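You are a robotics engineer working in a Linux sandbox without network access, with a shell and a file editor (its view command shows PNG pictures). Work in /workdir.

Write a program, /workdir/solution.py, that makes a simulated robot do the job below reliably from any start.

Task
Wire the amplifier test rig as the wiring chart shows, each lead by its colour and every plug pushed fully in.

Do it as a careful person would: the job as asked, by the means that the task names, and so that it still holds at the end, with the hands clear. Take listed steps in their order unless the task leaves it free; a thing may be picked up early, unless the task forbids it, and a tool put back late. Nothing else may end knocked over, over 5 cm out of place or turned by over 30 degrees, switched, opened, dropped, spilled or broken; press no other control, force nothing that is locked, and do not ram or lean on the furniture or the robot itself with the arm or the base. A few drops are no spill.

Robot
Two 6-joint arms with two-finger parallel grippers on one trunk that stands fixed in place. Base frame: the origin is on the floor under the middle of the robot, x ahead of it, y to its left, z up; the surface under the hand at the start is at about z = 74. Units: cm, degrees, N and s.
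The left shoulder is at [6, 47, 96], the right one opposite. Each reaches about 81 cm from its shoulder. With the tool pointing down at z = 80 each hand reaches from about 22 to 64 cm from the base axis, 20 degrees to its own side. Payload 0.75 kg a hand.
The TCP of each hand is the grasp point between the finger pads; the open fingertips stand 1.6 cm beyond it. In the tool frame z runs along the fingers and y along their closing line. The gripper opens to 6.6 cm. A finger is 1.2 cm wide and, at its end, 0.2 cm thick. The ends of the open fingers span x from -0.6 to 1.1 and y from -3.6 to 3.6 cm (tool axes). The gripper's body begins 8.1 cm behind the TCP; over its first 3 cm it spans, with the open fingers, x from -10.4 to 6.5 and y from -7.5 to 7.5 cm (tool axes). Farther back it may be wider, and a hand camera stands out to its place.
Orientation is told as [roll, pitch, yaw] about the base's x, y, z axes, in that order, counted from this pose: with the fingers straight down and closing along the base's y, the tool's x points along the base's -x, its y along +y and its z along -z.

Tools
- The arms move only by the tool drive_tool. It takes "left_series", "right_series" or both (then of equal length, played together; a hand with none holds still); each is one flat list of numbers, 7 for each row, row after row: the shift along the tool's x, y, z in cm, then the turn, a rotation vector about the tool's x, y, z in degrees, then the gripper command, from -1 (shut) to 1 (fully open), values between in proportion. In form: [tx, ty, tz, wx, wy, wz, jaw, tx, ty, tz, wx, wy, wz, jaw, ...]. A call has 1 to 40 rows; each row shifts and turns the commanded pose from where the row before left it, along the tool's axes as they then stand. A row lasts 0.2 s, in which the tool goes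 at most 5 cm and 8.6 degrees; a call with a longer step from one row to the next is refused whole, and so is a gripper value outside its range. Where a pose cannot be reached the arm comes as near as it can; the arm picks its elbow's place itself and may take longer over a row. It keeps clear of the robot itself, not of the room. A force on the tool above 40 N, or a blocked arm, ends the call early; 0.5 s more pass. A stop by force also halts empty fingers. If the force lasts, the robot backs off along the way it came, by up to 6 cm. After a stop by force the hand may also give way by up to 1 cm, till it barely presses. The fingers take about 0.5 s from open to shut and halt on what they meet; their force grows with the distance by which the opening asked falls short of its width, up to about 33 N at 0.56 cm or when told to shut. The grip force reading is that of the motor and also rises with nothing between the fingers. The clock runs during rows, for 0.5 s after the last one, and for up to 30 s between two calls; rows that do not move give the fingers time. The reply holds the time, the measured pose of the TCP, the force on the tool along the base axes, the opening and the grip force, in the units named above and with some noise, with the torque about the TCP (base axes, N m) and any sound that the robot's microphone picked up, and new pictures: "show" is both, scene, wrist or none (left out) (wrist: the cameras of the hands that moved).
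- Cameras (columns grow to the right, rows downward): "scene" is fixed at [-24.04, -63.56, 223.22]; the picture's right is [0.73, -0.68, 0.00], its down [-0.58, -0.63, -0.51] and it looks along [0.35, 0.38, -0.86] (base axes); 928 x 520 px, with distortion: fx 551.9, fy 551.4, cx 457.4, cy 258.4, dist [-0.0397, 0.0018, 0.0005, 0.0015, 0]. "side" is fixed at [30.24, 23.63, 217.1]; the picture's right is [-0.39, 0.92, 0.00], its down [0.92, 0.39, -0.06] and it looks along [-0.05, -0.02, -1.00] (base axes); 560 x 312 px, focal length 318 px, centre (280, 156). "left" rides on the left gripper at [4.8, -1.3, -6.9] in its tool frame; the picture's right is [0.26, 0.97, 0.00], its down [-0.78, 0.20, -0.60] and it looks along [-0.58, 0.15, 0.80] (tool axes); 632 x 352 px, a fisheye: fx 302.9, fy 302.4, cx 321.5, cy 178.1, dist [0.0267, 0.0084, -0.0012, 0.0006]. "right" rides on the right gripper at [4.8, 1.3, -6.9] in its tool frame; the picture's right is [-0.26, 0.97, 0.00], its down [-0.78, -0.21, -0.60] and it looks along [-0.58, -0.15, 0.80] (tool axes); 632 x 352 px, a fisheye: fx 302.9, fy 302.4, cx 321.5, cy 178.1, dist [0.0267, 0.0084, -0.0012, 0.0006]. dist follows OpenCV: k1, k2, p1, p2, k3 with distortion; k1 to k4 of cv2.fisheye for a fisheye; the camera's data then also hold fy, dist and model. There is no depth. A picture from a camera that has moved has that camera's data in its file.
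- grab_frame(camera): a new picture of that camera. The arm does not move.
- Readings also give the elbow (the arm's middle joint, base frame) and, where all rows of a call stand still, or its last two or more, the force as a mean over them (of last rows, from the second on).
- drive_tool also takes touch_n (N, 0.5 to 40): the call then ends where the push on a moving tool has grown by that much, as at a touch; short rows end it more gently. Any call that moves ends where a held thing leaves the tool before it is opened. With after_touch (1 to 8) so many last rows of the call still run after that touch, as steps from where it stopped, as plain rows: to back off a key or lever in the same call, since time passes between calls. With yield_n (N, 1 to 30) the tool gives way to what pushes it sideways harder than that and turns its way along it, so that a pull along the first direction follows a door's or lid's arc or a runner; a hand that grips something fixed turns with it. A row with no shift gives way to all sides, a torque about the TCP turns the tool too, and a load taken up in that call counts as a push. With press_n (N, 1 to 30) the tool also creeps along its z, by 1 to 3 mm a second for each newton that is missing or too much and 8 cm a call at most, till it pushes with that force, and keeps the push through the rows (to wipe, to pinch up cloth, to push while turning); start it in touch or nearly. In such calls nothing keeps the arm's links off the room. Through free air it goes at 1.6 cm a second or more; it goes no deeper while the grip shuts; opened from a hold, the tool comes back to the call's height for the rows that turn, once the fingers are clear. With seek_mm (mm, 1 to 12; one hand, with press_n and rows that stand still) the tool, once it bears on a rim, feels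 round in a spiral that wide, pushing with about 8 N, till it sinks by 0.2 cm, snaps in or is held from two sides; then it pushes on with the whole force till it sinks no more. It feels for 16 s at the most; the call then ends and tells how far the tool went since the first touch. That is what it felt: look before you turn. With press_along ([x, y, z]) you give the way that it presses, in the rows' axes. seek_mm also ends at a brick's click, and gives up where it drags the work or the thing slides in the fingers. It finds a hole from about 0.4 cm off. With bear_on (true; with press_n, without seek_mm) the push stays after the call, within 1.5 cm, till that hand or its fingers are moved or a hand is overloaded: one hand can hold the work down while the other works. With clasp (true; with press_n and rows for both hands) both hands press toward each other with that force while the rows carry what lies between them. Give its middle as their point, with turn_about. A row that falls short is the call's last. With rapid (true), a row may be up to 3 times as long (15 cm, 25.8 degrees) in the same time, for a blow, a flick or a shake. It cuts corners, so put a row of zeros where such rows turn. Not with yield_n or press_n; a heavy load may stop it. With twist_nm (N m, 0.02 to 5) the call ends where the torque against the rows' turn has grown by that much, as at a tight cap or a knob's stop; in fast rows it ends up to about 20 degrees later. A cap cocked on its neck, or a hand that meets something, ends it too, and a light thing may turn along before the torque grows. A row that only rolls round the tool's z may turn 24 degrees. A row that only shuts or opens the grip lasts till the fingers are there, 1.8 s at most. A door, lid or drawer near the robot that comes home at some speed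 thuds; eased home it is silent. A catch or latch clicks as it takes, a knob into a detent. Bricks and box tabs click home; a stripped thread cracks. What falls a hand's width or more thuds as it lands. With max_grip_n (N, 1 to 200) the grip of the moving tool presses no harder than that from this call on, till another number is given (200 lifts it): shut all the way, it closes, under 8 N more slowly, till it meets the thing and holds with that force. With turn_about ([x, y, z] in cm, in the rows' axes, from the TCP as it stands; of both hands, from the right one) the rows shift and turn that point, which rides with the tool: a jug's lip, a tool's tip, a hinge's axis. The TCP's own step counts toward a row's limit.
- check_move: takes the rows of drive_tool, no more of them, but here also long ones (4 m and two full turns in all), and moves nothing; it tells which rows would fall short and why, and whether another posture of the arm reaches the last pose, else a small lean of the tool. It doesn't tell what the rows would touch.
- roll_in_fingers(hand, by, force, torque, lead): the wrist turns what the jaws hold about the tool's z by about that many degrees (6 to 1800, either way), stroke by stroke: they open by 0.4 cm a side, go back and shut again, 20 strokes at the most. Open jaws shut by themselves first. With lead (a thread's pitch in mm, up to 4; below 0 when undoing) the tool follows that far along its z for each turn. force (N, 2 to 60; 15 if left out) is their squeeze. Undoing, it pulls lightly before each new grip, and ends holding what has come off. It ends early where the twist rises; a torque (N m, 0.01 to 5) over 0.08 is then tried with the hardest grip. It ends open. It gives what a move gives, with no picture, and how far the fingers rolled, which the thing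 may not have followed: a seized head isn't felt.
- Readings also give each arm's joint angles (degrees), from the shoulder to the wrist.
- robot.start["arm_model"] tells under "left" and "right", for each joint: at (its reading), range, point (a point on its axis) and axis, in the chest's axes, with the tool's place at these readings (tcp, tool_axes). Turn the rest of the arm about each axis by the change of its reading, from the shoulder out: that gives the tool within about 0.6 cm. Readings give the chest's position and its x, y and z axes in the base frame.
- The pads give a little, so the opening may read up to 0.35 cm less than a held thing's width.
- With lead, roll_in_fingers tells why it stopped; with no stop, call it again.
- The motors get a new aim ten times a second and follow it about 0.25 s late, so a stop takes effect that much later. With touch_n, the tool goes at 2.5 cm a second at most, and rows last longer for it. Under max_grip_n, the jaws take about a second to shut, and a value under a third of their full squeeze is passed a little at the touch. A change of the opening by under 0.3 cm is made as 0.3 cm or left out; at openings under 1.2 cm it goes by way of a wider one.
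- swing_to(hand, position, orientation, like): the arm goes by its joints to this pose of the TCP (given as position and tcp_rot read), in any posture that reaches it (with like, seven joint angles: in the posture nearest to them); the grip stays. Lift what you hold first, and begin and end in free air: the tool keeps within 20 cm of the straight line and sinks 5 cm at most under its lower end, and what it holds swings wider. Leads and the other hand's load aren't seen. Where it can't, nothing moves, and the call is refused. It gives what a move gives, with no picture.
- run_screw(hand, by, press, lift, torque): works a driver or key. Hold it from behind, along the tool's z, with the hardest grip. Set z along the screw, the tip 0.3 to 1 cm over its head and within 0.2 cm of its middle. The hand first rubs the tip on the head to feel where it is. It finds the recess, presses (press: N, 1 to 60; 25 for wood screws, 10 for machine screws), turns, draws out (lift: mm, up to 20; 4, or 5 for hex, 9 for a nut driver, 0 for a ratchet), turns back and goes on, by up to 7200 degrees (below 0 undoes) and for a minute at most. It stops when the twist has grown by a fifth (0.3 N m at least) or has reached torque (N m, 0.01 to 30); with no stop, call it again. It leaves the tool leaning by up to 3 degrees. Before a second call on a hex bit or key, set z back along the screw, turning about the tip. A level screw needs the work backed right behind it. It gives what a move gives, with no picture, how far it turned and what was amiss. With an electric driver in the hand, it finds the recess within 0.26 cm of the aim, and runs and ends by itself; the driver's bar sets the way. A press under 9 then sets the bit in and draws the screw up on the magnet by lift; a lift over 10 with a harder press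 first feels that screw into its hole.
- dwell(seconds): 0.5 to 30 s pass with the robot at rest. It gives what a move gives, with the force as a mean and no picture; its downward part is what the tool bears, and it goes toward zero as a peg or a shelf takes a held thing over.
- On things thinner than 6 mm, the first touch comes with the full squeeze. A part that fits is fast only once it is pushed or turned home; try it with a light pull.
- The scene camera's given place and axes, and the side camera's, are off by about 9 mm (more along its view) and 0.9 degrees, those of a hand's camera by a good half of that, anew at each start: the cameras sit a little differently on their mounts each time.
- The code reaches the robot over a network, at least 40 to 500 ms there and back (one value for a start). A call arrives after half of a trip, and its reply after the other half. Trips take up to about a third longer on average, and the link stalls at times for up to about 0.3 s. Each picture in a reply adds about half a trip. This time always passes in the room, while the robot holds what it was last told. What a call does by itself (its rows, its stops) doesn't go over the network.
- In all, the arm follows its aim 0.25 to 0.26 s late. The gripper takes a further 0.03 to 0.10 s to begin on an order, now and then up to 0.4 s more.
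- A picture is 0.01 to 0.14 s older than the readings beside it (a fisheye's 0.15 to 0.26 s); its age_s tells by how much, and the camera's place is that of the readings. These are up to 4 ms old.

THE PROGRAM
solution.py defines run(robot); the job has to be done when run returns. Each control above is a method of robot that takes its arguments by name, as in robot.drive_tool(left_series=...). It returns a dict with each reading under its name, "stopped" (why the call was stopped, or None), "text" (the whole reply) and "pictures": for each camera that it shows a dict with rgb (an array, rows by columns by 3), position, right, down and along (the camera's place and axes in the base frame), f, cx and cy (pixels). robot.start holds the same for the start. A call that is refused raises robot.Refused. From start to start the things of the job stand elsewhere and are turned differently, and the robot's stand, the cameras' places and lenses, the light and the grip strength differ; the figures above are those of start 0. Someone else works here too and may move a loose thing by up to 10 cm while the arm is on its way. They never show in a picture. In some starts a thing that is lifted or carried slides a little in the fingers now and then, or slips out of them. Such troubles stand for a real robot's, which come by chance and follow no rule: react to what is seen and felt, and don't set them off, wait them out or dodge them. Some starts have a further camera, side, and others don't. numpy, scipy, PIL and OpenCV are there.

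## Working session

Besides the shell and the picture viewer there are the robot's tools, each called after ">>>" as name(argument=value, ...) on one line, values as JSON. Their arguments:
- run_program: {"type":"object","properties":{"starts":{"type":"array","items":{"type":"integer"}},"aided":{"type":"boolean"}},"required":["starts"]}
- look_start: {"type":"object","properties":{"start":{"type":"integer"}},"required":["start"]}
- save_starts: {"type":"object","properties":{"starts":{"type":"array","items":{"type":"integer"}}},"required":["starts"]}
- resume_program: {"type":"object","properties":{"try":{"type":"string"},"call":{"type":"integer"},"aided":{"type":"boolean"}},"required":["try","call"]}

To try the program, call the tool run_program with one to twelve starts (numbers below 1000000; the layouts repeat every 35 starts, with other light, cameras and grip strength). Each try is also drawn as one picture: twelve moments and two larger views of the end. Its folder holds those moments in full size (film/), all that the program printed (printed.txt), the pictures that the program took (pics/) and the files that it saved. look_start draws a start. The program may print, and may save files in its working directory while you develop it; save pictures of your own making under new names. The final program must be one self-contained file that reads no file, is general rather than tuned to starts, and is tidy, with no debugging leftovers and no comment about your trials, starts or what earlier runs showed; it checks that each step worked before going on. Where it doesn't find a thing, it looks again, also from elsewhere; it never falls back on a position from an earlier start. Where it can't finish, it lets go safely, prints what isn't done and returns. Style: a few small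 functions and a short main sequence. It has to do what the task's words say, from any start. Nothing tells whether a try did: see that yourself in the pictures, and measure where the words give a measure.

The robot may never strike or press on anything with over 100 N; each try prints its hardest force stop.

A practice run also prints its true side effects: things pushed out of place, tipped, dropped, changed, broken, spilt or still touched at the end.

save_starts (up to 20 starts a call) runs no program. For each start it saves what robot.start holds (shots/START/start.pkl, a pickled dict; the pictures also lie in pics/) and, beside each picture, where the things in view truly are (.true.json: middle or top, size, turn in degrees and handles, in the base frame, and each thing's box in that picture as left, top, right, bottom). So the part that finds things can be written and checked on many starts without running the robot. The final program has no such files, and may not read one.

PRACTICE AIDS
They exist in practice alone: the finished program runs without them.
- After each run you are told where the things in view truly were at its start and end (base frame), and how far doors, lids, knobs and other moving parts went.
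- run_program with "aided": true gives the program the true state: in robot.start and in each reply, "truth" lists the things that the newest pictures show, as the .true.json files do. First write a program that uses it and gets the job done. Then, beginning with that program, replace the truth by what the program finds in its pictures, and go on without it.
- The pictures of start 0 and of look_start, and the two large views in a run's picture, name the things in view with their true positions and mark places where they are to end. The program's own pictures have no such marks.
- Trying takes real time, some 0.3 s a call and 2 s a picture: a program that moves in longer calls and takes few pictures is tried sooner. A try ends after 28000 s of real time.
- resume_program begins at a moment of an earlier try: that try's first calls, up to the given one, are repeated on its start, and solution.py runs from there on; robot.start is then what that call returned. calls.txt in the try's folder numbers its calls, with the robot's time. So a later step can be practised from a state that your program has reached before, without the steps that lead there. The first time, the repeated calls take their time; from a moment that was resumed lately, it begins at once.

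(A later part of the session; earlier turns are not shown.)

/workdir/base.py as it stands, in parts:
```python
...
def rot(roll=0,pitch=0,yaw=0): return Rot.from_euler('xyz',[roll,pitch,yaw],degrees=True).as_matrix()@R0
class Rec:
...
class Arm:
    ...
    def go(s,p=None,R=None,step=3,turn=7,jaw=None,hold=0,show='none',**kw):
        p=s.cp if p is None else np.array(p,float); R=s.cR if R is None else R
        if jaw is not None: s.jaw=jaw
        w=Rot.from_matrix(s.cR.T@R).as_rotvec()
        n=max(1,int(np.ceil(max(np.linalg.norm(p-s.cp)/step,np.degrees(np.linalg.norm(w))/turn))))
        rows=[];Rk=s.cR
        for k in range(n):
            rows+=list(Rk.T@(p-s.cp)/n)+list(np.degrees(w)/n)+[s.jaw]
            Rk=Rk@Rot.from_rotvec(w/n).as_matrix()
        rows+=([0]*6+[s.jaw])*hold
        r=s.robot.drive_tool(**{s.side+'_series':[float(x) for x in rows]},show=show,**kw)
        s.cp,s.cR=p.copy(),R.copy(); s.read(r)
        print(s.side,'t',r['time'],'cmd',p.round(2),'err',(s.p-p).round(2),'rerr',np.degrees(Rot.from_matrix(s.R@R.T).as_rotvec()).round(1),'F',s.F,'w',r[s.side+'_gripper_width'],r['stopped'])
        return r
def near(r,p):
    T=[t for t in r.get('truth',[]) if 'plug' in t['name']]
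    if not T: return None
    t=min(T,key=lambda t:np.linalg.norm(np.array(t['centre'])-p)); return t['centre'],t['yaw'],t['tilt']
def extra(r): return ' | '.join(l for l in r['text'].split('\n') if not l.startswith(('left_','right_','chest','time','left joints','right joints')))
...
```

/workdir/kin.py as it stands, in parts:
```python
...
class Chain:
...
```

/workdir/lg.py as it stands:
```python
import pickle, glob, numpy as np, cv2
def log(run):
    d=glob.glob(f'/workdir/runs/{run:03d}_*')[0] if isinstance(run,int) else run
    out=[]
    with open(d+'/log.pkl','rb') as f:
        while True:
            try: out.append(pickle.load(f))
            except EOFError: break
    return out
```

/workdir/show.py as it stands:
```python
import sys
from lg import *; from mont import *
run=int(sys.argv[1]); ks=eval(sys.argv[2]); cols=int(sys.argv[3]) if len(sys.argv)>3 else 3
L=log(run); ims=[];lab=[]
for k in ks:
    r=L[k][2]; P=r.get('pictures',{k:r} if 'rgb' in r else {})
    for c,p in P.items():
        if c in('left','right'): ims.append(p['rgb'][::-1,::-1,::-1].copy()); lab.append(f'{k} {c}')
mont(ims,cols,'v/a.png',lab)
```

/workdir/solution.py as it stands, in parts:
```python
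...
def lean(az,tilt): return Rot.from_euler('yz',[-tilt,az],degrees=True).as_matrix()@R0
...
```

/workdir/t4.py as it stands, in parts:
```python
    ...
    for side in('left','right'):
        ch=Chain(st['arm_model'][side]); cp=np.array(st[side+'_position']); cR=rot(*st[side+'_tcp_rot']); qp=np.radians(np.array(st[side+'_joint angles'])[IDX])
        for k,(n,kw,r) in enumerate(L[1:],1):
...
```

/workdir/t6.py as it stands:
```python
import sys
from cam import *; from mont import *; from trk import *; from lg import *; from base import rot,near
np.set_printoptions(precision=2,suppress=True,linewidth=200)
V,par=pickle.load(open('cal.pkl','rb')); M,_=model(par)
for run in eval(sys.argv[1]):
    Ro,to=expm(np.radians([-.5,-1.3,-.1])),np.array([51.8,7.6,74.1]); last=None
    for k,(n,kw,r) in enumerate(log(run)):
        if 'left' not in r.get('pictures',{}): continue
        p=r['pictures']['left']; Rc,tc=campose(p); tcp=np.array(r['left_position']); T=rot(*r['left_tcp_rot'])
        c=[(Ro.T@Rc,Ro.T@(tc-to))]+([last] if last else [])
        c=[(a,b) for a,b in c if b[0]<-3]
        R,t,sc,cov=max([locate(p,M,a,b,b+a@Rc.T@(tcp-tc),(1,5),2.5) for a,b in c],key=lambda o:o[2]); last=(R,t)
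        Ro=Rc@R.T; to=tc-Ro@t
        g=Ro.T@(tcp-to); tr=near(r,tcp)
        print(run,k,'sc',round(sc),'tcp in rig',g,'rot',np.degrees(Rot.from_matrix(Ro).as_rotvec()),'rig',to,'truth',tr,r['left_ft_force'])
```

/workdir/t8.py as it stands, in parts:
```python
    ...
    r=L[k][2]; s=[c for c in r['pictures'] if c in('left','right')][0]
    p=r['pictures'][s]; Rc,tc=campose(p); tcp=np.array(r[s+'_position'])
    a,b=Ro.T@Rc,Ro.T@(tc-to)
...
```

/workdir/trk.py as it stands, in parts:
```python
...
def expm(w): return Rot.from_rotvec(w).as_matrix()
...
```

View /workdir/v/a.png

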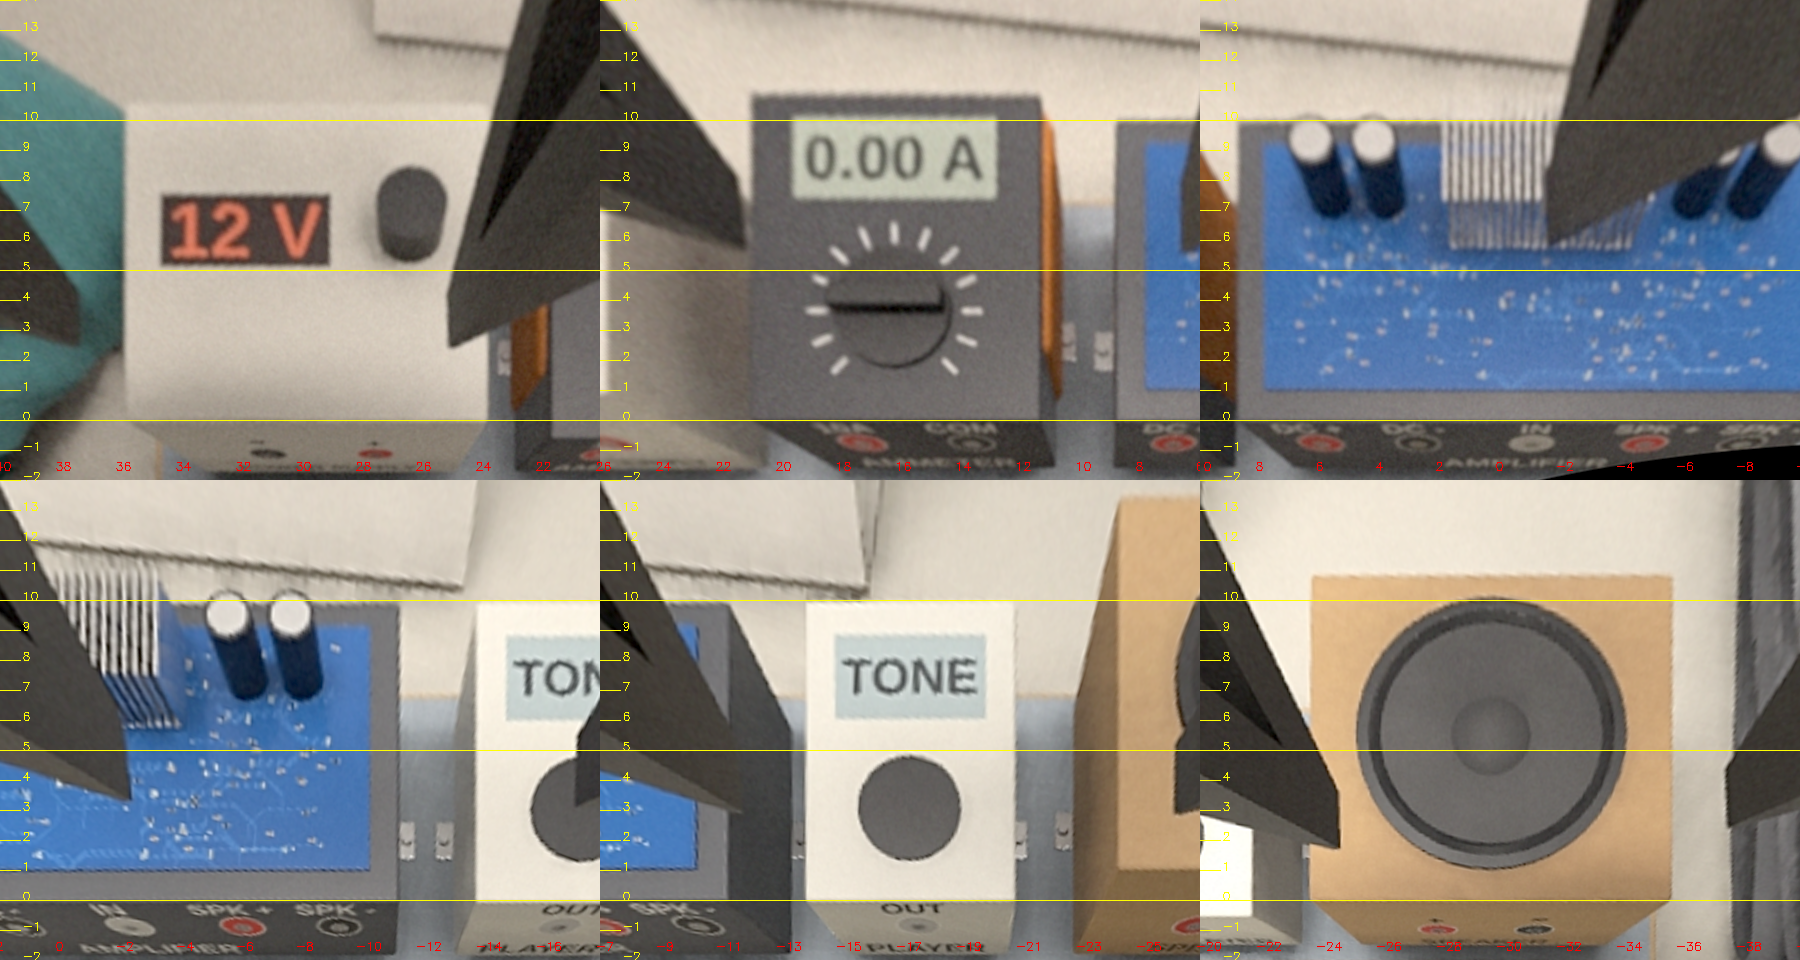

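```bash
cd /workdir; cat > t9.py <<'E'
from lg import *; from kin import *; from base import rot
np.set_printoptions(precision=2,suppress=True,linewidth=200)
D=[]
for run,init in ((6,None),(3,None),(10,([38,39,82.],rot(0,-25,0)))):
    L=log(run); S=log(6)[0][2]; ch={s:Chain(S['arm_model'][s]) for s in('left','right')}
    cmd={s:[np.array(L[0][2][s+'_position']),rot(*L[0][2][s+'_tcp_rot'])] for s in ch}
    if init: cmd['left']=[np.array(init[0]),init[1]]
    for n,kw,r in L[1:]:
        if n!='drive_tool': continue
        if r['stopped']: break
        for s in ch:
            if s+'_series' not in kw: continue
            for row in np.reshape(kw[s+'_series'],(-1,7)):
                cmd[s][0]=cmd[s][0]+cmd[s][1]@row[:3]; cmd[s][1]=cmd[s][1]@expm(np.radians(row[3:6]))
            q=np.radians(np.array(r[s+'_joint angles'])[IDX]); p=np.array(r[s+'_position']); R=rot(*r[s+'_tcp_rot'])
            qm,_=ch[s].ik(p,R,q); qc,e=ch[s].ik(*cmd[s],q); J=ch[s].fk(qm)[2]
            F=np.array(r.get(s+'_mean force',r[s+'_ft_force'])); tau=J[:3].T@F/100+J[3:].T@np.array(r[s+'_torque'])
            dq=np.degrees(qm-qc); D.append(np.r_[dq,tau]); print(run,s[0],np.degrees(q).round(0),'dq',dq,'tau',tau)
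D=np.array(D)
import matplotlib; matplotlib.use('Agg'); import matplotlib.pyplot as P
f,a=P.subplots(2,3,figsize=(15,9))
for j in range(6): a.flat[j].plot(D[:,j],D[:,6+j],'.'); a.flat[j].grid(); print(j,np.polyfit(D[:,j],D[:,6+j],1))
P.savefig('v/a.png',dpi=80)
E
python t9.py
```

```text
6 r [  4. -11. 114.  -0.  77.   4.] dq [ 0.09  0.73  0.05 -0.3  -0.66  0.16] tau [-0.27 -0.07 -3.88 -0.24 -2.86 -0.03]
6 l [  4.  22.  88.   0.  70. -16.] dq [ 0.07 -0.35  0.32  0.06  0.57  0.15] tau [ 0.2   1.3   4.97 -0.    3.23  0.  ]
6 l [14. 25. 84. -0. 71. 14.] dq [-0.22 -0.07 -0.03 -0.05  0.32 -0.1 ] tau [-0.09  1.55  5.41  0.01  3.11 -0.02]
6 l [24. 30. 75. -0. 75. 24.] dq [-0.15 -0.01  0.08 -0.2   0.24 -0.  ] tau [ 0.03  1.88  5.61  0.04  3.38 -0.04]
6 l [35. 33. 71. -6. 69. 37.] dq [-0.11 -0.44  0.82 -0.26  0.29  0.03] tau [-0.37  1.79  5.65  0.21  4.04 -0.01]
6 l [42. 46. 49. -7. 79. 42.] dq [-0.11 -0.1   0.75 -0.37 -0.19 -0.06] tau [-0.71  3.11  6.46  0.18  4.84 -0.01]
6 l [48. 40. 83. -1. 25. 44.] dq [-0.27  2.14 -0.37 -0.52  0.79  0.29] tau [ 0.01  0.69 -4.13 -0.1  -2.32 -0.06]
6 l [ 47.  37.  91. -16.  27.  56.] dq [ 0.05  2.24 -0.13 -0.43 -0.23  0.06] tau [ 0.64  1.36 -3.8   0.04 -2.55  0.1 ]
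6 l [ 48.  36.  91. -31.  45.  78.] dq [-0.28  2.16 -0.21 -0.39  0.14  0.07] tau [ 0.72  1.29 -3.01 -0.38 -2.6  -0.08]
6 l [35. 30. 98. -8. 45. 40.] dq [-0.12  2.12 -0.31 -0.06 -0.34 -0.2 ] tau [ 0.61  0.81 -3.84 -0.04 -2.92 -0.03]
6 l [ 29.  20. 120. -33.  23.  57.] dq [ 0.06  1.72 -0.25 -0.36  0.24  0.22] tau [ 0.63  0.93 -3.42 -0.11 -1.66  0.09]
6 l [ 18.  16. 126. -27.  17.  43.] dq [ 0.29  1.51 -0.56  0.03  0.67 -0.1 ] tau [ 0.71  1.22 -3.18 -0.16 -1.52 -0.06]
6 l [ -2.  16. 122.  14.  30. -38.] dq [ 0.32  0.06  0.67  0.23 -0.23  0.21] tau [ 0.31  1.62  3.75 -0.21  1.46 -0.04]
6 l [ 41.   0. 144. -41.  20.  68.] dq [-0.46  1.05 -0.36 -0.88 -0.31  0.66] tau [ 0.18  0.28 -3.68 -0.29 -1.75  0.02]
6 l [ 63.  21. 110. -34.  42.  88.] dq [-0.14 -0.27  0.48 -0.29  0.06  0.17] tau [-1.06  0.65  4.1   0.4   1.98 -0.05]
6 l [ 41.  39.  85. -24.  64.  55.] dq [ 0.23 -0.77  1.08 -0.37 -0.25  0.28] tau [-0.96  1.47  5.04  0.59  2.86  0.01]
6 l [ 14.  -7. 118.   0.  69.  14.] dq [-0.12  1.07 -0.23  0.02 -0.33 -0.03] tau [ 0.22 -0.29 -4.34  0.05 -2.95  0.  ]
6 r [ 37.   4. 108.  -1.  68.  37.] dq [-0.19 -0.76  1.08 -0.82  0.    0.12] tau [-0.07  0.83  3.98  0.03  2.56  0.01]
6 r [21. 28. 79. -1. 73.  1.] dq [ 0.47 -0.47  0.64 -0.73 -0.25  0.58] tau [0.19 1.39 4.65 0.17 2.69 0.06]
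6 r [29. 34. 68. -1. 78. 29.] dq [ 0.08 -0.52  0.84 -0.86 -0.19  0.46] tau [-0.2   1.77  5.13  0.01  3.26 -0.  ]
6 r [38. 35. 70.  1. 63. 37.] dq [-0.01  1.21 -0.97 -1.04  0.91  0.12] tau [-0.22 -1.91 -3.4  -0.11 -1.72 -0.06]
6 r [46. 50. 41. -1. 76. 45.] dq [ 0.07  0.8  -1.11 -0.87  1.09 -0.12] tau [0.01 2.8  5.63 0.12 4.62 0.04]
6 r [53. 48. 68. -8. 32. 53.] dq [-0.19  2.46 -0.56 -1.38  0.67  0.72] tau [-0.26 -0.02 -3.83 -0.04 -2.31  0.08]
6 r [ 52.  43.  80. -18.  33.  61.] dq [ 0.08  2.94 -0.73 -1.27  0.39  0.66] tau [ 0.9   1.41 -3.55  0.03 -2.81  0.07]
6 r [ 51.  42.  82. -30.  50.  78.] dq [-0.12  2.52 -0.35 -0.59  0.34 -0.02] tau [ 0.85  1.23 -2.19  0.01 -2.3   0.04]
6 r [ 40.  35.  90. -10.  50.  46.] dq [ 0.29  2.35 -0.34 -1.24 -0.08  0.92] tau [ 0.64  0.59 -4.09 -0.13 -3.2  -0.05]
6 r [ 38.  26. 110. -33.  30.  64.] dq [ 0.16  1.97 -0.48 -0.73  0.78  0.34] tau [ 0.9   1.13 -3.2  -0.14 -1.8   0.04]
6 r [ 21.  21. 115.   1.  30.  -5.] dq [ 0.28  1.79 -0.55 -1.37 -0.01  1.14] tau [ 0.36  1.3  -2.63  0.03 -2.02 -0.06]
6 r [ 60.  16. 120. -37.  34.  79.] dq [-0.38  0.25  0.98 -1.74 -0.28  1.14] tau [-0.93  0.66  3.29  0.4   1.35  0.05]
6 r [ 69.  39.  80. -29.  56.  84.] dq [-0.13 -0.07  1.6  -1.29 -0.72  0.66] tau [-1.61  0.74  4.08  0.34  2.58 -0.  ]
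6 r [ 48.  45.  73. -22.  61.  60.] dq [ 0.13  0.13  0.41 -1.31 -0.17  0.68] tau [-1.05  1.35  4.93  0.35  3.14  0.  ]
6 r [ 38.   8. 109.  -1.  64.  38.] dq [ 0.32  1.65 -0.22 -1.24 -0.58  0.99] tau [ 0.33 -0.2  -4.11  0.07 -2.9   0.01]
3 r [  4. -11. 114.  -0.  77.   4.] dq [-0.1   0.87 -0.1  -0.08 -0.46 -0.08] tau [-0.31 -0.08 -3.92 -0.21 -2.87 -0.02]
3 l [ 16.   0. 117.  -0.  63.  16.] dq [-0.06 -0.8   0.6  -0.08  0.32 -0.03] tau [-0.19  0.27  2.69 -0.24  1.84 -0.06]
3 l [ 18.  10. 133. -20.  18.  36.] dq [-0.46 -0.56 -0.87  1.38  0.77 -1.72] tau [-0.18 -2.13 -2.41 -0.05 -0.54  0.09]
3 l [ 32.  15. 127. -27.  24.  55.] dq [-0.47 -0.56  0.38  0.44  0.2  -0.78] tau [-0.63  0.38  3.93  0.23  1.69  0.02]
3 l [ 42.  21. 116. -27.  31.  64.] dq [-0.34 -0.56  0.73 -0.32  0.04 -0.19] tau [-0.66  0.66  4.35  0.2   2.   -0.11]
3 l [ 50.  29. 102. -25.  39.  68.] dq [-0.39 -0.07  0.46 -0.38 -0.08 -0.16] tau [-0.7   0.76  4.63  0.27  2.36 -0.11]
3 l [ 56.  39.  83. -22.  49.  70.] dq [-0.07 -0.18  0.82 -0.47 -0.06  0.15] tau [-1.04  0.99  4.68  0.19  2.78 -0.09]
3 l [ 42.  30.  82. -43.  44.  67.] dq [-0.15  2.35  0.05  0.33  0.49 -0.48] tau [0.12 4.19 3.05 0.81 0.74 0.07]
3 l [ 50.  43.  54. -40.  58.  64.] dq [-0.2   0.15  0.18 -0.06  0.3  -0.22] tau [-2.66  1.39  5.01  0.46  4.12 -0.04]
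3 l [ 14.  -7. 118.  -0.  69.  14.] dq [ 0.57  0.89 -0.17 -0.31 -0.23  0.48] tau [ 0.35 -0.29 -4.24  0.09 -2.91 -0.04]
3 r [ 37.   6. 110.  -1.  64.  37.] dq [-0.06 -0.28  0.62 -0.78  0.07  0.29] tau [-0.62  0.7   4.18 -0.23  2.75  0.01]
3 r [ 39.  19. 120. -28.  29.  63.] dq [-0.24 -0.24 -0.47 -1.02  0.81  0.8 ] tau [-0.35 -2.12 -2.01 -0.23 -0.15  0.07]
3 r [ 48.  26. 107. -27.  36.  68.] dq [-0.22 -0.16  0.43 -1.08  0.29  0.65] tau [-0.83  0.44  3.66  0.18  1.77 -0.07]
3 r [ 54.  35.  90. -24.  45.  70.] dq [-0.41  0.09  0.42 -0.99  0.17  0.27] tau [-1.1   0.65  4.12  0.17  2.31 -0.08]
3 r [ 59.  47.  68. -21.  57.  70.] dq [-0.36  0.25  0.48 -0.91  0.13  0.38] tau [-1.38  1.3   4.68  0.28  3.26  0.05]
3 r [ 63.  70.  22. -19.  80.  65.] dq [-0.21 -3.64  8.25 -1.07 -3.76  1.12] tau [-1.66  1.78  3.35 -0.22  3.94  0.02]
3 r [ 63.  70.  22. -19.  80.  65.] dq [  8.92   0.39  -0.2  -18.99  -7.98  10.9 ] tau [-1.9   1.46  3.32 -0.37  4.16  0.01]
3 r [ 60.  49.  68. -22.  57.  70.] dq [  9.92 -22.06  49.04 -21.51 -32.91  20.08] tau [ 1.42  0.12 -4.68 -0.08 -3.67  0.03]
3 r [ 55.  37.  90. -24.  45.  70.] dq [ 10.34 -11.78  27.74 -24.23 -22.98  25.99] tau [ 1.05  0.54 -4.09 -0.13 -2.66  0.08]
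3 r [ 48.  28. 108. -27.  36.  68.] dq [ 10.36 -11.27  25.36 -27.15 -22.89  31.12] tau [ 1.    0.83 -3.58 -0.09 -2.11  0.06]
3 r [ 39.  20. 120. -29.  28.  63.] dq [  9.49 -11.7   24.65 -28.88 -24.36  33.51] tau [ 0.76  0.78 -3.44 -0.14 -1.77  0.05]
3 r [ 58.  -5. 136. -27.  43.  76.] dq [ 20.7  -12.07  26.25 -26.63 -21.34  38.91] tau [ 0.74 -0.01 -3.59 -0.49 -2.37 -0.14]
10 l [ 57.  30. 102. -34.  40.  82.] dq [-0.03 -0.89  1.18 -0.48  0.3   0.63] tau [-1.42  0.41  4.6   0.38  2.48 -0.02]
10 l [ 54.  34.  96. -33.  40.  78.] dq [ 0.07 -0.88  1.21 -0.39  0.26  0.3 ] tau [-0.91  0.83  4.66  0.52  2.4   0.01]
10 l [ 52.  37.  91. -31.  40.  74.] dq [ 0.04 -0.82  1.17 -0.42  0.17  0.2 ] tau [-0.89  1.07  4.92  0.47  2.7  -0.03]
10 l [ 50.  39.  87. -30.  41.  70.] dq [ 0.03 -0.81  1.2  -0.47  0.12  0.23] tau [-0.84  0.97  4.67  0.42  2.6  -0.03]
10 l [ 49.  41.  84. -29.  42.  68.] dq [ 0.01 -0.82  1.3  -0.47 -0.07  0.24] tau [-0.97  1.19  5.09  0.41  2.87 -0.04]
10 l [ 48.  42.  83. -28.  42.  66.] dq [ 0.05 -0.78  1.41 -0.62 -0.11  0.42] tau [-0.84  1.07  5.08  0.44  2.94 -0.04]
10 l [ 48.  42.  82. -28.  43.  66.] dq [-0.02 -0.84  1.49 -0.55 -0.24  0.31] tau [-0.9   1.17  5.16  0.43  2.94 -0.05]
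10 l [ 47.  42.  81. -27.  43.  65.] dq [ 0.11 -0.69  1.15 -0.31 -0.06  0.02] tau [-0.35  1.27  5.31  0.59  2.96 -0.05]
10 l [ 47.  43.  80. -27.  43.  65.] dq [ 0.28 -0.77  1.31 -0.34  0.1   0.31] tau [-0.04  1.17  5.83  0.71  3.37 -0.02]
10 l [ 47.  43.  79. -27.  44.  64.] dq [ 0.34 -0.75  1.22 -0.24  0.31  0.45] tau [0.18 0.74 5.99 0.78 3.67 0.01]
10 l [ 47.  44.  79. -26.  44.  64.] dq [ 0.4  -0.86  1.31 -0.01  0.43  0.32] tau [0.22 1.03 6.4  0.83 3.84 0.02]
10 l [ 47.  44.  78. -26.  45.  63.] dq [ 0.56 -1.    1.59  0.08  0.55  0.45] tau [0.69 0.88 7.5  1.09 4.63 0.07]
10 l [ 46.  44.  77. -26.  45.  62.] dq [ 0.55 -0.87  1.37  0.06  0.68  0.33] tau [ 0.88  0.66  7.29  1.04  4.55 -0.03]
10 l [ 46.  44.  76. -25.  46.  62.] dq [ 0.76 -1.13  1.83  0.22  0.81  0.47] tau [1.45 0.18 8.47 1.32 5.51 0.02]Traceback (most recent call last):
  File "/workdir/t9.py", line 20, in <module>
    import matplotlib; matplotlib.use('Agg'); import matplotlib.pyplot as P
    ^^^^^^^^^^^^^^^^^
ModuleNotFoundError: No module named 'matplotlib'
```

```bash
cd /workdir; cat > t10.py <<'E'
from lg import *; from kin import *; from base import rot,lean
np.set_printoptions(precision=2,suppress=True,linewidth=220)
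S=log(6)[0][2]; ch={s:Chain(S['arm_model'][s]) for s in('left','right')}
def series(run,s,init):
    L=log(run); cmd=[np.array(init[0],float),init[1]]; out=[]
    for k,(n,kw,r) in enumerate(L):
        if n!='drive_tool' or s+'_series' not in kw: continue
        for row in np.reshape(kw[s+'_series'],(-1,7)):
            cmd[0]=cmd[0]+cmd[1]@row[:3]; cmd[1]=cmd[1]@expm(np.radians(row[3:6]))
        q=np.radians(np.array(r[s+'_joint angles'])[IDX]); p=np.array(r[s+'_position']); R=rot(*r[s+'_tcp_rot'])
        if r['stopped']: cmd=[p,R]
        qm,_=ch[s].ik(p,R,q); qc,e=ch[s].ik(*cmd,q); J=ch[s].fk(qm)[2]
        F=np.array(r.get(s+'_mean force',r[s+'_ft_force'])); T=np.array(r[s+'_torque'])
        print(run,k,cmd[0],'dq',np.degrees(qm-qc),'F',F,T,'JF',J[:3].T@F/100)
        out.append((np.degrees(qm-qc),F,J))
    return out
o=series(10,'left',([38,39,82.],rot(0,-25,0)))
print(o[-2][2])
o=series(9,'right',([53.04,4.16,83.63],lean(48,45)))
o=series(9,'left',([47.1,39.1,79.8],rot(0,-25,0)))
E
python t10.py; sed -n '/^def run/,$p' runs/009_start0/solution.py;  sed -n '/^def run/,$p' runs/008_start0/solution.py
```

```text
10 1 [38. 11. 81.] dq [-0.03 -0.89  1.18 -0.48  0.3   0.63] F [-7.5 13.3  3.3] [-0.27 -0.11 -0.15] JF [-1.57  0.7   4.88  0.44  2.8  -0.  ]
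10 2 [41.  10.3 79.8] dq [ 0.07 -0.88  1.21 -0.39  0.26  0.3 ] F [-8.94 12.26  2.65] [-0.26 -0.11 -0.11] JF [-1.02  1.11  4.93  0.54  2.7  -0.  ]
10 3 [43.4  10.1  79.35] dq [ 0.04 -0.82  1.17 -0.42  0.17  0.2 ] F [-9.96 12.36  2.78] [-0.07 -0.09 -0.07] JF [-0.96  1.18  5.03  0.54  2.82 -0.  ]
10 4 [45.4 10.1 79.4] dq [ 0.03 -0.81  1.2  -0.47  0.12  0.23] F [-10.3   12.     2.66] [-0.15 -0.16 -0.1 ] JF [-0.94  1.19  4.89  0.5   2.82 -0.  ]
10 5 [46.9  10.1  79.45] dq [ 0.01 -0.82  1.3  -0.47 -0.07  0.24] F [-11.5   13.01   2.62] [-0.16 -0.18 -0.12] JF [-1.09  1.43  5.33  0.5   3.12 -0.  ]
10 6 [47.7 10.2 79.5] dq [ 0.05 -0.78  1.41 -0.62 -0.11  0.42] F [-12.08  12.9    3.  ] [-0.13 -0.14 -0.11] JF [-0.95  1.26  5.27  0.51  3.14 -0.  ]
10 7 [48.05 10.2  79.5 ] dq [-0.02 -0.84  1.49 -0.55 -0.24  0.31] F [-12.28  13.18   2.77] [-0.19 -0.18 -0.14] JF [-1.04  1.43  5.42  0.51  3.22 -0.  ]
10 8 [48.4 10.2 79.5] dq [ 0.11 -0.69  1.15 -0.31 -0.06  0.02] F [-13.4   12.81   2.75] [-0.21 -0.13 -0.15] JF [-0.5   1.52  5.55  0.63  3.25 -0.  ]
10 9 [48.75 10.2  79.5 ] dq [ 0.28 -0.77  1.31 -0.34  0.1   0.31] F [-15.72  13.92   3.66] [-0.16 -0.17 -0.1 ] JF [-0.14  1.4   6.07  0.77  3.61 -0.  ]
10 10 [49.1 10.2 79.5] dq [ 0.34 -0.75  1.22 -0.24  0.31  0.45] F [-17.34  14.58   5.01] [-0.1  -0.13 -0.04] JF [ 0.14  0.9   6.15  0.83  3.83 -0.  ]
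10 11 [49.45 10.2  79.5 ] dq [ 0.4  -0.86  1.31 -0.01  0.43  0.32] F [-18.42  15.35   4.67] [-0.16 -0.21 -0.05] JF [ 0.17  1.29  6.66  0.9   4.08 -0.  ]
10 12 [49.8 10.2 79.5] dq [ 0.56 -1.    1.59  0.08  0.55  0.45] F [-22.85  17.89   6.35] [-0.16 -0.23  0.  ] JF [ 0.69  1.15  7.78  1.14  4.86 -0.  ]
10 13 [50.15 10.2  79.5 ] dq [ 0.55 -0.87  1.37  0.06  0.68  0.33] F [-22.9   17.59   6.68] [-0.17 -0.2  -0.11] JF [ 0.77  0.92  7.55  1.12  4.82 -0.  ]
10 14 [50.5 10.2 79.5] dq [ 0.76 -1.13  1.83  0.22  0.81  0.47] F [-28.3   20.7    9.26] [-0.16 -0.23 -0.05] JF [ 1.4   0.45  8.74  1.39  5.77 -0.  ]
10 15 [49.32 10.35 79.53] dq [0. 0. 0. 0. 0. 0.] F [-2.1  0.5  4.9] [-0.26 -0.14 -0.03] JF [ 0.55 -2.47 -0.91 -0.05  0.1   0.  ]
[[-36.63 -11.36 -23.25 -11.47  -8.62   0.  ]
 [-43.33  11.9   24.37  -6.64  17.67   0.  ]
 [ -0.   -56.41 -31.14  -5.2   -3.57   0.  ]
 [  0.     0.72   0.72  -0.59   0.81  -0.41]
 [  0.     0.69   0.69   0.62   0.47  -0.01]
 [ -1.     0.    -0.     0.51   0.37   0.91]]
9 1 [53.04  4.16 82.63] dq [-0.15  0.16 -0.23 -1.91  0.84  1.16] F [-4.7  -6.69  4.75] [-0.28  0.32 -0.01] JF [-0.78 -2.19  0.15 -0.09  0.5   0.  ]
9 2 [53.04  4.16 81.63] dq [-0.11 -0.59 -0.33 -2.23  0.8   1.58] F [-4.12 -4.5   9.61] [-0.37  0.3  -0.01] JF [-0.03 -5.86 -2.41 -0.01 -0.5  -0.  ]
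9 3 [53.71  3.88 82.43] dq [0. 0. 0. 0. 0. 0.] F [6.  5.7 0.8] [-0.33  0.13  0.04] JF [-0.33 -1.68 -2.48 -0.04 -1.26 -0.  ]
9 4 [53.6   3.73 81.43] dq [ 0.06 -0.58 -0.44 -0.07  0.22  0.13] F [5.91 6.03 3.2 ] [-0.32  0.2  -0.01] JF [-0.13 -3.38 -3.54 -0.02 -1.62 -0.  ]
9 5 [53.49  3.58 80.42] dq [ 0.12 -1.27 -0.53 -0.47 -0.1   0.58] F [3.11 3.31 7.12] [-0.34  0.18  0.01] JF [-0.01 -5.6  -4.17 -0.01 -1.66 -0.  ]
9 6 [53.38  3.43 79.42] dq [ 0.15 -1.87 -0.82 -0.32 -0.21  0.62] F [-0.76 -1.05 10.79] [ 0.13  0.   -0.04] JF [-0.11 -7.39 -4.21 -0.02 -1.45 -0.  ]
9 7 [53.18  3.21 79.42] dq [ 0.15 -1.57 -1.36 -0.34 -0.17  0.65] F [12.84 12.82 10.05] [-0.18  0.23 -0.02] JF [-0.43 -9.51 -8.97 -0.05 -3.89 -0.  ]
9 8 [53.07  3.06 78.41] dq [ 0.18 -2.37 -1.42 -0.47 -0.11  0.75] F [ 4.16  3.9  13.99] [-0.22  0.25 -0.01] JF [ -0.26 -10.58  -7.39  -0.03  -2.87  -0.  ]
9 9 [47.6 39.1 79.8] dq [-0.06 -1.12  0.85  0.93  0.29 -1.07] F [-12.2   1.7   2.9] [-0.09 -0.21 -0.12] JF [ 0.25  0.73  4.4   0.21  1.8  -0.  ]
9 10 [48.1 39.1 79.8] dq [-0.03 -1.1   0.95  0.42  0.11 -0.54] F [-12.6   2.1   3.8] [-0.13 -0.29 -0.12] JF [ 0.11  0.41  4.34  0.19  1.85 -0.  ]
9 11 [48.6 39.1 79.8] dq [ 0.1  -1.29  1.18  0.62  0.38 -0.71] F [-19.    3.    6.4] [-0.16 -0.32 -0.17] JF [ 0.23  0.31  6.33  0.28  2.77 -0.  ]
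9 12 [49.1 39.1 79.8] dq [ 0.34 -1.35  1.59  0.55  0.81 -0.38] F [-25.4   3.4  10. ] [-0.11 -0.37 -0.14] JF [ 0.57 -0.19  8.04  0.39  3.61 -0.  ]
9 13 [49.6 39.1 79.8] dq [ 0.29 -1.05  1.22  0.62  0.87 -0.51] F [-20.8   3.2   4.1] [-0.12 -0.23 -0.11] JF [ 0.27  1.6   7.66  0.34  3.31 -0.  ]
9 14 [50.1 39.1 79.8] dq [ 0.3  -0.96  1.38  0.56  0.7  -0.51] F [-20.    1.9   4.7] [-0.01 -0.09 -0.09] JF [ 0.76  1.17  7.03  0.37  3.03 -0.  ]
9 15 [50.6 39.1 79.8] dq [ 0.25 -0.91  1.42  0.72  0.58 -0.87] F [-20.8   1.1   4.5] [-0.07 -0.14 -0.07] JF [ 1.16  1.34  7.3   0.42  3.12 -0.  ]
9 16 [51.1 39.1 79.8] dq [ 0.35 -0.99  1.53  0.42  0.69 -0.31] F [-20.5   2.3   2.7] [-0.13 -0.19 -0.09] JF [ 0.61  2.13  7.73  0.38  3.33 -0.  ]
9 17 [51.6 39.1 79.8] dq [ 0.27 -0.68  1.53  0.22  0.72 -0.08] F [-18.4   2.3   0. ] [-0.03  0.05 -0.05] JF [ 0.42  3.05  7.61  0.35  3.21 -0.  ]
9 18 [52.1 39.1 79.8] dq [ 0.28 -0.81  1.79  0.06  0.6   0.1 ] F [-22.3   3.3   3.1] [-0.14 -0.18 -0.07] JF [ 0.26  2.3   8.39  0.36  3.73 -0.  ]
9 19 [52.6 39.1 79.8] dq [ 0.26 -0.81  1.71  0.27  0.65 -0.5 ] F [-21.7   3.    1.6] [-0.06 -0.03 -0.21] JF [ 0.34  2.86  8.48  0.36  3.73 -0.  ]
9 20 [53.1 39.1 79.8] dq [ 0.25 -0.79  1.73  0.2   0.5  -0.52] F [-22.2   1.1   2. ] [-0.09 -0.12 -0.19] JF [ 1.24  2.68  8.37  0.48  3.64 -0.  ]
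def run(robot):
    robot=Rec(robot)
    L=Arm(robot,'left'); L.cp=np.array([47.1,39.1,79.8]); L.cR=rot(0,-25,0); L.jaw=-1
    Rr=Arm(robot,'right'); Rr.cR=lean(48,45); Rr.cp=np.array([53.8,5,80.5])-1.6*Rr.cR[:,2]+[0,0,2.0]; Rr.jaw=-1
    u=np.array([.67,.74,0])
    for d in ((-1,0),(-1,0),(-1,-0.2),(-1,-0.2),(-1,-0.2),(-1,-0.2),(0,-0.3),(-1,-0.2)):
        Rr.go(Rr.cp+[0,0,d[0]]+u*d[1],step=0.5,hold=3); print('    ',Rr.p,Rr.last['right_torque'],Rr.last['right_joint angles'],Rr.last['right_gripper_width'])
        if np.linalg.norm(Rr.F)>30: break
    for i in range(12):
        L.go(L.cp+[0.5,0,0],hold=1,show='wrist' if i%2 else 'none'); r=L.last; print('   ',near(r,L.p),r['right_position'],r['right_ft_force'],extra(r))
        if L.F[0]<-36: break
def run(robot):
    robot=Rec(robot)
    L=Arm(robot,'left'); L.cp=np.array([47.1,39.1,79.8]); L.cR=rot(0,-25,0); L.jaw=-1
    Rr=Arm(robot,'right')
    R=lean(48,45); tip=np.array([53.8,5,80.5])
    Rr.go([40,-15,96],R,jaw=-1)
    Rr.go(tip-1.6*R[:,2]+[0.5,0.5,4],R,hold=2)
    Rr.go(tip-1.6*R[:,2]+[0,0,2.0],R,hold=2,show='wrist')
    for n in (8,15):
        r=robot.drive_tool(right_series=[0,0,0,0,0,0,-1]*15,press_n=n,press_along=list(Rr.R.T@[0,0,-1]),bear_on=True,show='wrist')
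        Rr.read(r); print(r['time'],Rr.p,r['right_tcp_rot'],Rr.F,r['right_gripper_width'],extra(r))
    for i in range(12):
        L.go(L.cp+[0.5,0,0],hold=1,show='wrist' if i%2 else 'none'); r=L.last; print('   ',near(r,L.p),r['right_position'],r['right_ft_force'],extra(r))
        if L.F[0]<-36: break
```

```bash
cd /workdir; cat base.py > solution.py; cat >> solution.py <<'E'
def run(robot):
    robot=Rec(robot)
    L=Arm(robot,'left'); L.cp=np.array([49.45,10.2,79.5]); L.cR=rot(0,-25,0); L.jaw=-1
    Q=Arm(robot,'right'); R=lean(33,28)
    Q.go([50,-25,93],R,jaw=-1)
    Q.go([60,-11,88],R,hold=1,show='wrist')
    Q.go([63.2,-9.7,84],R,hold=1,show='wrist')
    Q.go([63.2,-9.7,80.0],R,step=1,hold=2,show='wrist')
    Q.go([62.2,-9.7,80.0],R,step=.5,hold=2,show='wrist')
    for i in range(14):
        L.go(L.cp+[0.31,0.17,0.16],hold=3,show='wrist'); r=L.last; print('   ',near(r,L.p),r.get('left_mean force'),r['right_position'],r['right_ft_force'],extra(r))
        if r['stopped']: break
E
```

```text
(no output)
```

>>> resume_program(try="010_start0", call=25, aided=true)

```text
start 0: the program ran to its end; ended at 82 s after 19 calls; force stops 1, the hardest at 40 N; side effects: rig black lead a is still touched; rig is still touched; picture: runs/012_start0/film.png
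truly, at the start (base frame, cm): patch lead middle [36.1, 70.9, 74.2]; banana plug middle [36.5, 59.5, 74.6], turned -168.0 degrees; banana plug middle [40.2, 60.3, 74.6], turned -168.0 degrees; patch lead middle [23.2, 85.1, 74.2]; banana plug middle [26.0, 74.1, 74.6], turned -156.0 degrees; banana plug middle [29.4, 75.7, 74.6], turned -156.0 degrees; patch lead middle [32.1, 69.8, 74.4]; banana plug middle [29.0, 58.7, 74.6], turned 178.0 degrees; banana plug middle [32.8, 58.6, 74.6], turned 178.0 degrees; patch lead middle [34.0, -70.1, 74.2]; jack plug middle [35.7, -60.9, 74.6], turned 8.0 degrees; jack plug middle [39.5, -60.4, 74.6], turned 8.0 degrees; patch lead middle [25.6, -58.8, 74.2]; banana plug middle [24.3, -47.5, 74.6], turned -3.0 degrees; banana plug middle [28.1, -47.7, 74.6], turned -3.0 degrees; patch lead middle [43.2, -60.8, 74.2]
truly, at the end (base frame, cm): patch lead middle [36.1, 70.9, 74.2]; patch lead middle [23.2, 85.1, 74.2]; banana plug middle [25.9, 74.1, 74.6], turned -158.0 degrees; banana plug middle [29.4, 75.6, 74.6], turned -157.0 degrees; patch lead middle [36.5, 12.8, 75.4]; banana plug middle [51.1, 11.0, 78.5], turned -93.0 degrees; banana plug middle [35.1, 26.8, 74.6], turned -8.0 degrees; patch lead middle [34.0, -70.1, 74.2]; jack plug middle [35.7, -60.9, 74.6], turned 8.0 degrees; jack plug middle [39.5, -60.4, 74.6], turned 8.0 degrees; patch lead middle [25.6, -58.8, 74.2]; banana plug middle [24.3, -47.5, 74.6], turned -3.0 degrees; banana plug middle [28.1, -47.7, 74.6], turned -3.0 degrees; patch lead middle [43.2, -60.8, 74.2]; banana plug middle [41.2, -49.6, 74.6], turned 0.0 degrees; banana plug middle [45.0, -49.6, 74.6], turned 0.0 degrees
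d [51.   11.05 80.3 ] err [-2.12 -0.6  -0.6 ] rerr [ 0.8  1.9 -0.7] F [-21.   14.1  -3.3] w 1.02 None
    ([49.7, 10.3, 78.4], -90.0, 89) [-22.47, 13.62, -2.98] [63.41, -9.88, 80.81] [-6.1, -5.0, 1.2] stops so far: 1, the hardest at 40 N
left t 68.9 cmd [51.31 11.22 80.46] err [-2.41 -0.77 -0.75] rerr [ 0.8  2.2 -0.8] F [-25.5  13.9  -2.2] w 1.02 None
    ([49.7, 10.3, 78.4], -91.0, 88) [-25.83, 14.52, -2.61] [63.41, -9.88, 80.79] [-6.2, -4.3, 1.8] stops so far: 1, the hardest at 40 N
left t 70.5 cmd [51.62 11.39 80.62] err [-2.21 -0.79 -0.9 ] rerr [ 0.8  2.2 -0.9] F [-18.3   6.6  -4. ] w 1.02 None
    ([50.2, 10.5, 78.4], -91.0, 88) [-22.02, 11.31, -3.7] [63.4, -9.89, 80.76] [-6.2, -3.3, 1.5] stops so far: 1, the hardest at 40 N
left t 72.1 cmd [51.93 11.56 80.78] err [-2.51 -0.96 -1.05] rerr [ 0.9  2.4 -1.1] F [-24.5  12.   -4.3] w 1.02 None
    ([50.2, 10.5, 78.4], -91.0, 88) [-24.77, 12.81, -5.09] [63.4, -9.89, 80.74] [-5.1, -4.3, 0.9] stops so far: 1, the hardest at 40 N
left t 73.7 cmd [52.24 11.73 80.94] err [-2.8  -1.13 -1.2 ] rerr [ 1.   2.7 -1.2] F [-26.9  14.2  -3.8] w 1.02 None
    ([50.2, 10.5, 78.4], -91.0, 87) [-28.01, 13.71, -4.63] [63.4, -9.89, 80.73] [-4.7, -3.2, 1.6] stops so far: 1, the hardest at 40 N
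left t 75.3 cmd [52.55 11.9  81.1 ] err [-3.09 -1.29 -1.35] rerr [ 1.1  3.1 -1.4] F [-30.8  12.9  -4.5] w 1.02 None
    ([50.2, 10.5, 78.4], -91.0, 87) [-30.62, 14.04, -4.71] [63.39, -9.89, 80.71] [-4.9, -2.9, 1.2] stops so far: 1, the hardest at 40 N
left t 77.0 cmd [52.86 12.07 81.26] err [-3.37 -1.45 -1.51] rerr [ 1.1  3.4 -1.5] F [-33.7  15.3  -4.3] w 1.02 None
    ([50.2, 10.5, 78.4], -91.0, 87) [-34.05, 14.85, -4.07] [63.38, -9.88, 80.71] [-3.8, -2.0, 1.6] stops so far: 1, the hardest at 40 N
left t 78.6 cmd [53.17 12.24 81.42] err [-2.88 -1.13 -1.64] rerr [ 1.2  3.  -1.8] F [-24.2  10.1  -9. ] w 1.02 None
    ([51.1, 11.0, 78.4], -93.0, 87) [-23.15, 8.77, -8.87] [63.46, -9.84, 80.75] [-1.1, -1.9, 1.4] stops so far: 1, the hardest at 40 N
left t 80.2 cmd [53.48 12.41 81.58] err [-3.16 -1.31 -1.79] rerr [ 1.3  3.3 -1.8] F [-29.7  11.9  -8.4] w 1.02 None
    ([51.1, 11.0, 78.5], -93.0, 87) [-29.72, 12.69, -8.52] [63.47, -9.85, 80.76] [-2.3, -1.5, 0.9] stops so far: 1, the hardest at 40 N
left t 81.8 cmd [53.79 12.58 81.74] err [-3.45 -1.48 -1.93] rerr [ 1.4  3.6 -1.8] F [-32.7  12.9  -8.7] w 1.02 None
    ([51.1, 11.0, 78.5], -93.0, 87) [-31.64, 13.6, -9.14] [63.48, -9.85, 80.76] [-1.4, -1.2, 0.0] stops so far: 1, the hardest at 40 N
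```

```bash
cd /workdir; cut -c1-150 runs/012_start0/printed.txt | head -14; python t6.py "(12,)" | cut -c1-170; python show.py 12 "[2,3,4,5,10,19]" 3
```

```text
right t 52.0 cmd [ 50. -25.  93.] err [-0.27 -0.59 -0.09] rerr [-0.8  0.3 -0.3] F [-10.7  -6.2   0.9] w 0.0 None
right t 54.2 cmd [ 60. -11.  88.] err [-0.03 -0.48 -0.34] rerr [-0.9 -0.1 -0.2] F [-18.8 -13.2  -0.6] w 0.0 None
right t 55.6 cmd [63.2 -9.7 84. ] err [-0.02  0.   -0.34] rerr [-0.9 -0.  -0.1] F [-24.8 -16.2   0.9] w 0.0 None
right t 57.6 cmd [63.2 -9.7 80. ] err [ 0.1  -0.05  0.18] rerr [-0.7 -0.4 -0.1] F [3.1 2.6 4.1] w 0.0 None
right t 59.1 cmd [62.2 -9.7 80. ] err [ 1.15 -0.44  0.49] rerr [ 0.1 -1.8 -1. ] F [-18.8 -12.5   0. ] w 0.0 stopped in row 4 (right hand): the force o
left t 60.8 cmd [49.76 10.37 79.66] err [-0.9   0.03 -0.09] rerr [ 0.6  0.6 -0. ] F [-2.8  0.8  0.5] w 1.02 None
    ([49.7, 10.3, 78.3], -89.0, 90) [-2.65, 1.47, 0.31] [63.46, -10.0, 80.81] [-18.6, -11.9, 1.8] stops so far: 1, the hardest at 40 N
left t 62.4 cmd [50.07 10.54 79.82] err [-1.2  -0.13 -0.22] rerr [ 0.6  0.9 -0.3] F [-11.3   8.5  -0.7] w 1.02 None
    ([49.7, 10.3, 78.3], -90.0, 90) [-12.05, 9.18, -0.51] [63.41, -9.9, 80.84] [-8.7, -5.8, 1.9] stops so far: 1, the hardest at 40 N
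left t 64.0 cmd [50.38 10.71 79.98] err [-1.51 -0.29 -0.34] rerr [ 0.6  1.2 -0.6] F [-14.5   8.6  -1.5] w 1.02 None
    ([49.7, 10.3, 78.3], -90.0, 89) [-14.62, 9.22, -1.3] [63.41, -9.89, 80.83] [-8.3, -5.4, 2.6] stops so far: 1, the hardest at 40 N
left t 65.6 cmd [50.69 10.88 80.14] err [-1.81 -0.44 -0.47] rerr [ 0.7  1.5 -0.8] F [-15.8   9.   -3. ] w 1.02 None
    ([49.7, 10.3, 78.4], -90.0, 89) [-16.75, 10.01, -2.64] [63.41, -9.89, 80.82] [-7.9, -5.4, 1.5] stops so far: 1, the hardest at 40 N
left t 67.2 cmd [51.   11.05 80.3 ] err [-2.12 -0.6  -0.6 ] rerr [ 0.8  1.9 -0.7] F [-21.   14.1  -3.3] w 1.02 None
12 0 sc 231 tcp in rig [-3.1   2.4   5.69] rot [-0.74  0.   -0.98] rig [51.84  7.92 73.91] truth ([49.6, 10.3, 78.3], -90.0, 90) [-17.6, 15.2, 5.4]
12 6 sc 225 tcp in rig [-3.02  2.37  5.69] rot [-0.74 -0.   -0.99] rig [51.84  7.9  73.91] truth ([49.7, 10.3, 78.3], -89.0, 90) [-2.8, 0.8, 0.5]
12 7 sc 227 tcp in rig [-3.03  2.38  5.7 ] rot [-0.75 -0.03 -0.97] rig [51.86  7.9  73.93] truth ([49.7, 10.3, 78.3], -90.0, 90) [-11.3, 8.5, -0.7]
12 8 sc 221 tcp in rig [-3.02  2.39  5.75] rot [-0.8  -0.18 -1.02] rig [51.87  7.9  73.94] truth ([49.7, 10.3, 78.3], -90.0, 89) [-14.5, 8.6, -1.5]
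12 9 sc 222 tcp in rig [-3.    2.45  5.78] rot [-0.82 -0.13 -1.03] rig [51.85  7.86 73.93] truth ([49.7, 10.3, 78.4], -90.0, 89) [-15.8, 9.0, -3.0]
12 10 sc 229 tcp in rig [-3.01  2.44  5.8 ] rot [-0.8  -0.19 -1.03] rig [51.86  7.87 73.95] truth ([49.7, 10.3, 78.4], -90.0, 89) [-21.0, 14.1, -3.3]
12 11 sc 224 tcp in rig [-3.01  2.43  5.82] rot [-0.83 -0.13 -1.06] rig [51.88  7.88 73.94] truth ([49.7, 10.3, 78.4], -91.0, 88) [-25.5, 13.9, -2.2]
12 12 sc 228 tcp in rig [-2.97  2.41  5.84] rot [-0.87 -0.18 -1.73] rig [52.32  8.01 73.93] truth ([50.2, 10.5, 78.4], -91.0, 88) [-18.3, 6.6, -4.0]
12 13 sc 230 tcp in rig [-2.98  2.41  5.83] rot [-0.85 -0.11 -1.74] rig [52.33  8.01 73.95] truth ([50.2, 10.5, 78.4], -91.0, 88) [-24.5, 12.0, -4.3]
12 14 sc 231 tcp in rig [-2.96  2.42  5.85] rot [-0.9  -0.16 -1.76] rig [52.34  8.   73.94] truth ([50.2, 10.5, 78.4], -91.0, 87) [-26.9, 14.2, -3.8]
12 15 sc 231 tcp in rig [-2.96  2.41  5.88] rot [-0.88 -0.23 -1.75] rig [52.37  8.02 73.92] truth ([50.2, 10.5, 78.4], -91.0, 87) [-30.8, 12.9, -4.5]
12 16 sc 228 tcp in rig [-2.94  2.43  5.88] rot [-0.91 -0.15 -1.78] rig [52.37  8.01 73.92] truth ([50.2, 10.5, 78.4], -91.0, 87) [-33.7, 15.3, -4.3]
12 17 sc 235 tcp in rig [-2.95  2.42  5.86] rot [-0.94 -0.26 -3.07] rig [53.13  8.44 73.98] truth ([51.1, 11.0, 78.4], -93.0, 87) [-24.2, 10.1, -9.0]
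12 18 sc 241 tcp in rig [-2.93  2.38  5.86] rot [-0.95 -0.09 -3.11] rig [53.12  8.46 73.98] truth ([51.1, 11.0, 78.5], -93.0, 87) [-29.7, 11.9, -8.4]
12 19 sc 234 tcp in rig [-2.93  2.41  5.87] rot [-0.96 -0.09 -3.11] rig [53.14  8.43 73.98] truth ([51.1, 11.0, 78.5], -93.0, 87) [-32.7, 12.9, -8.7]
```

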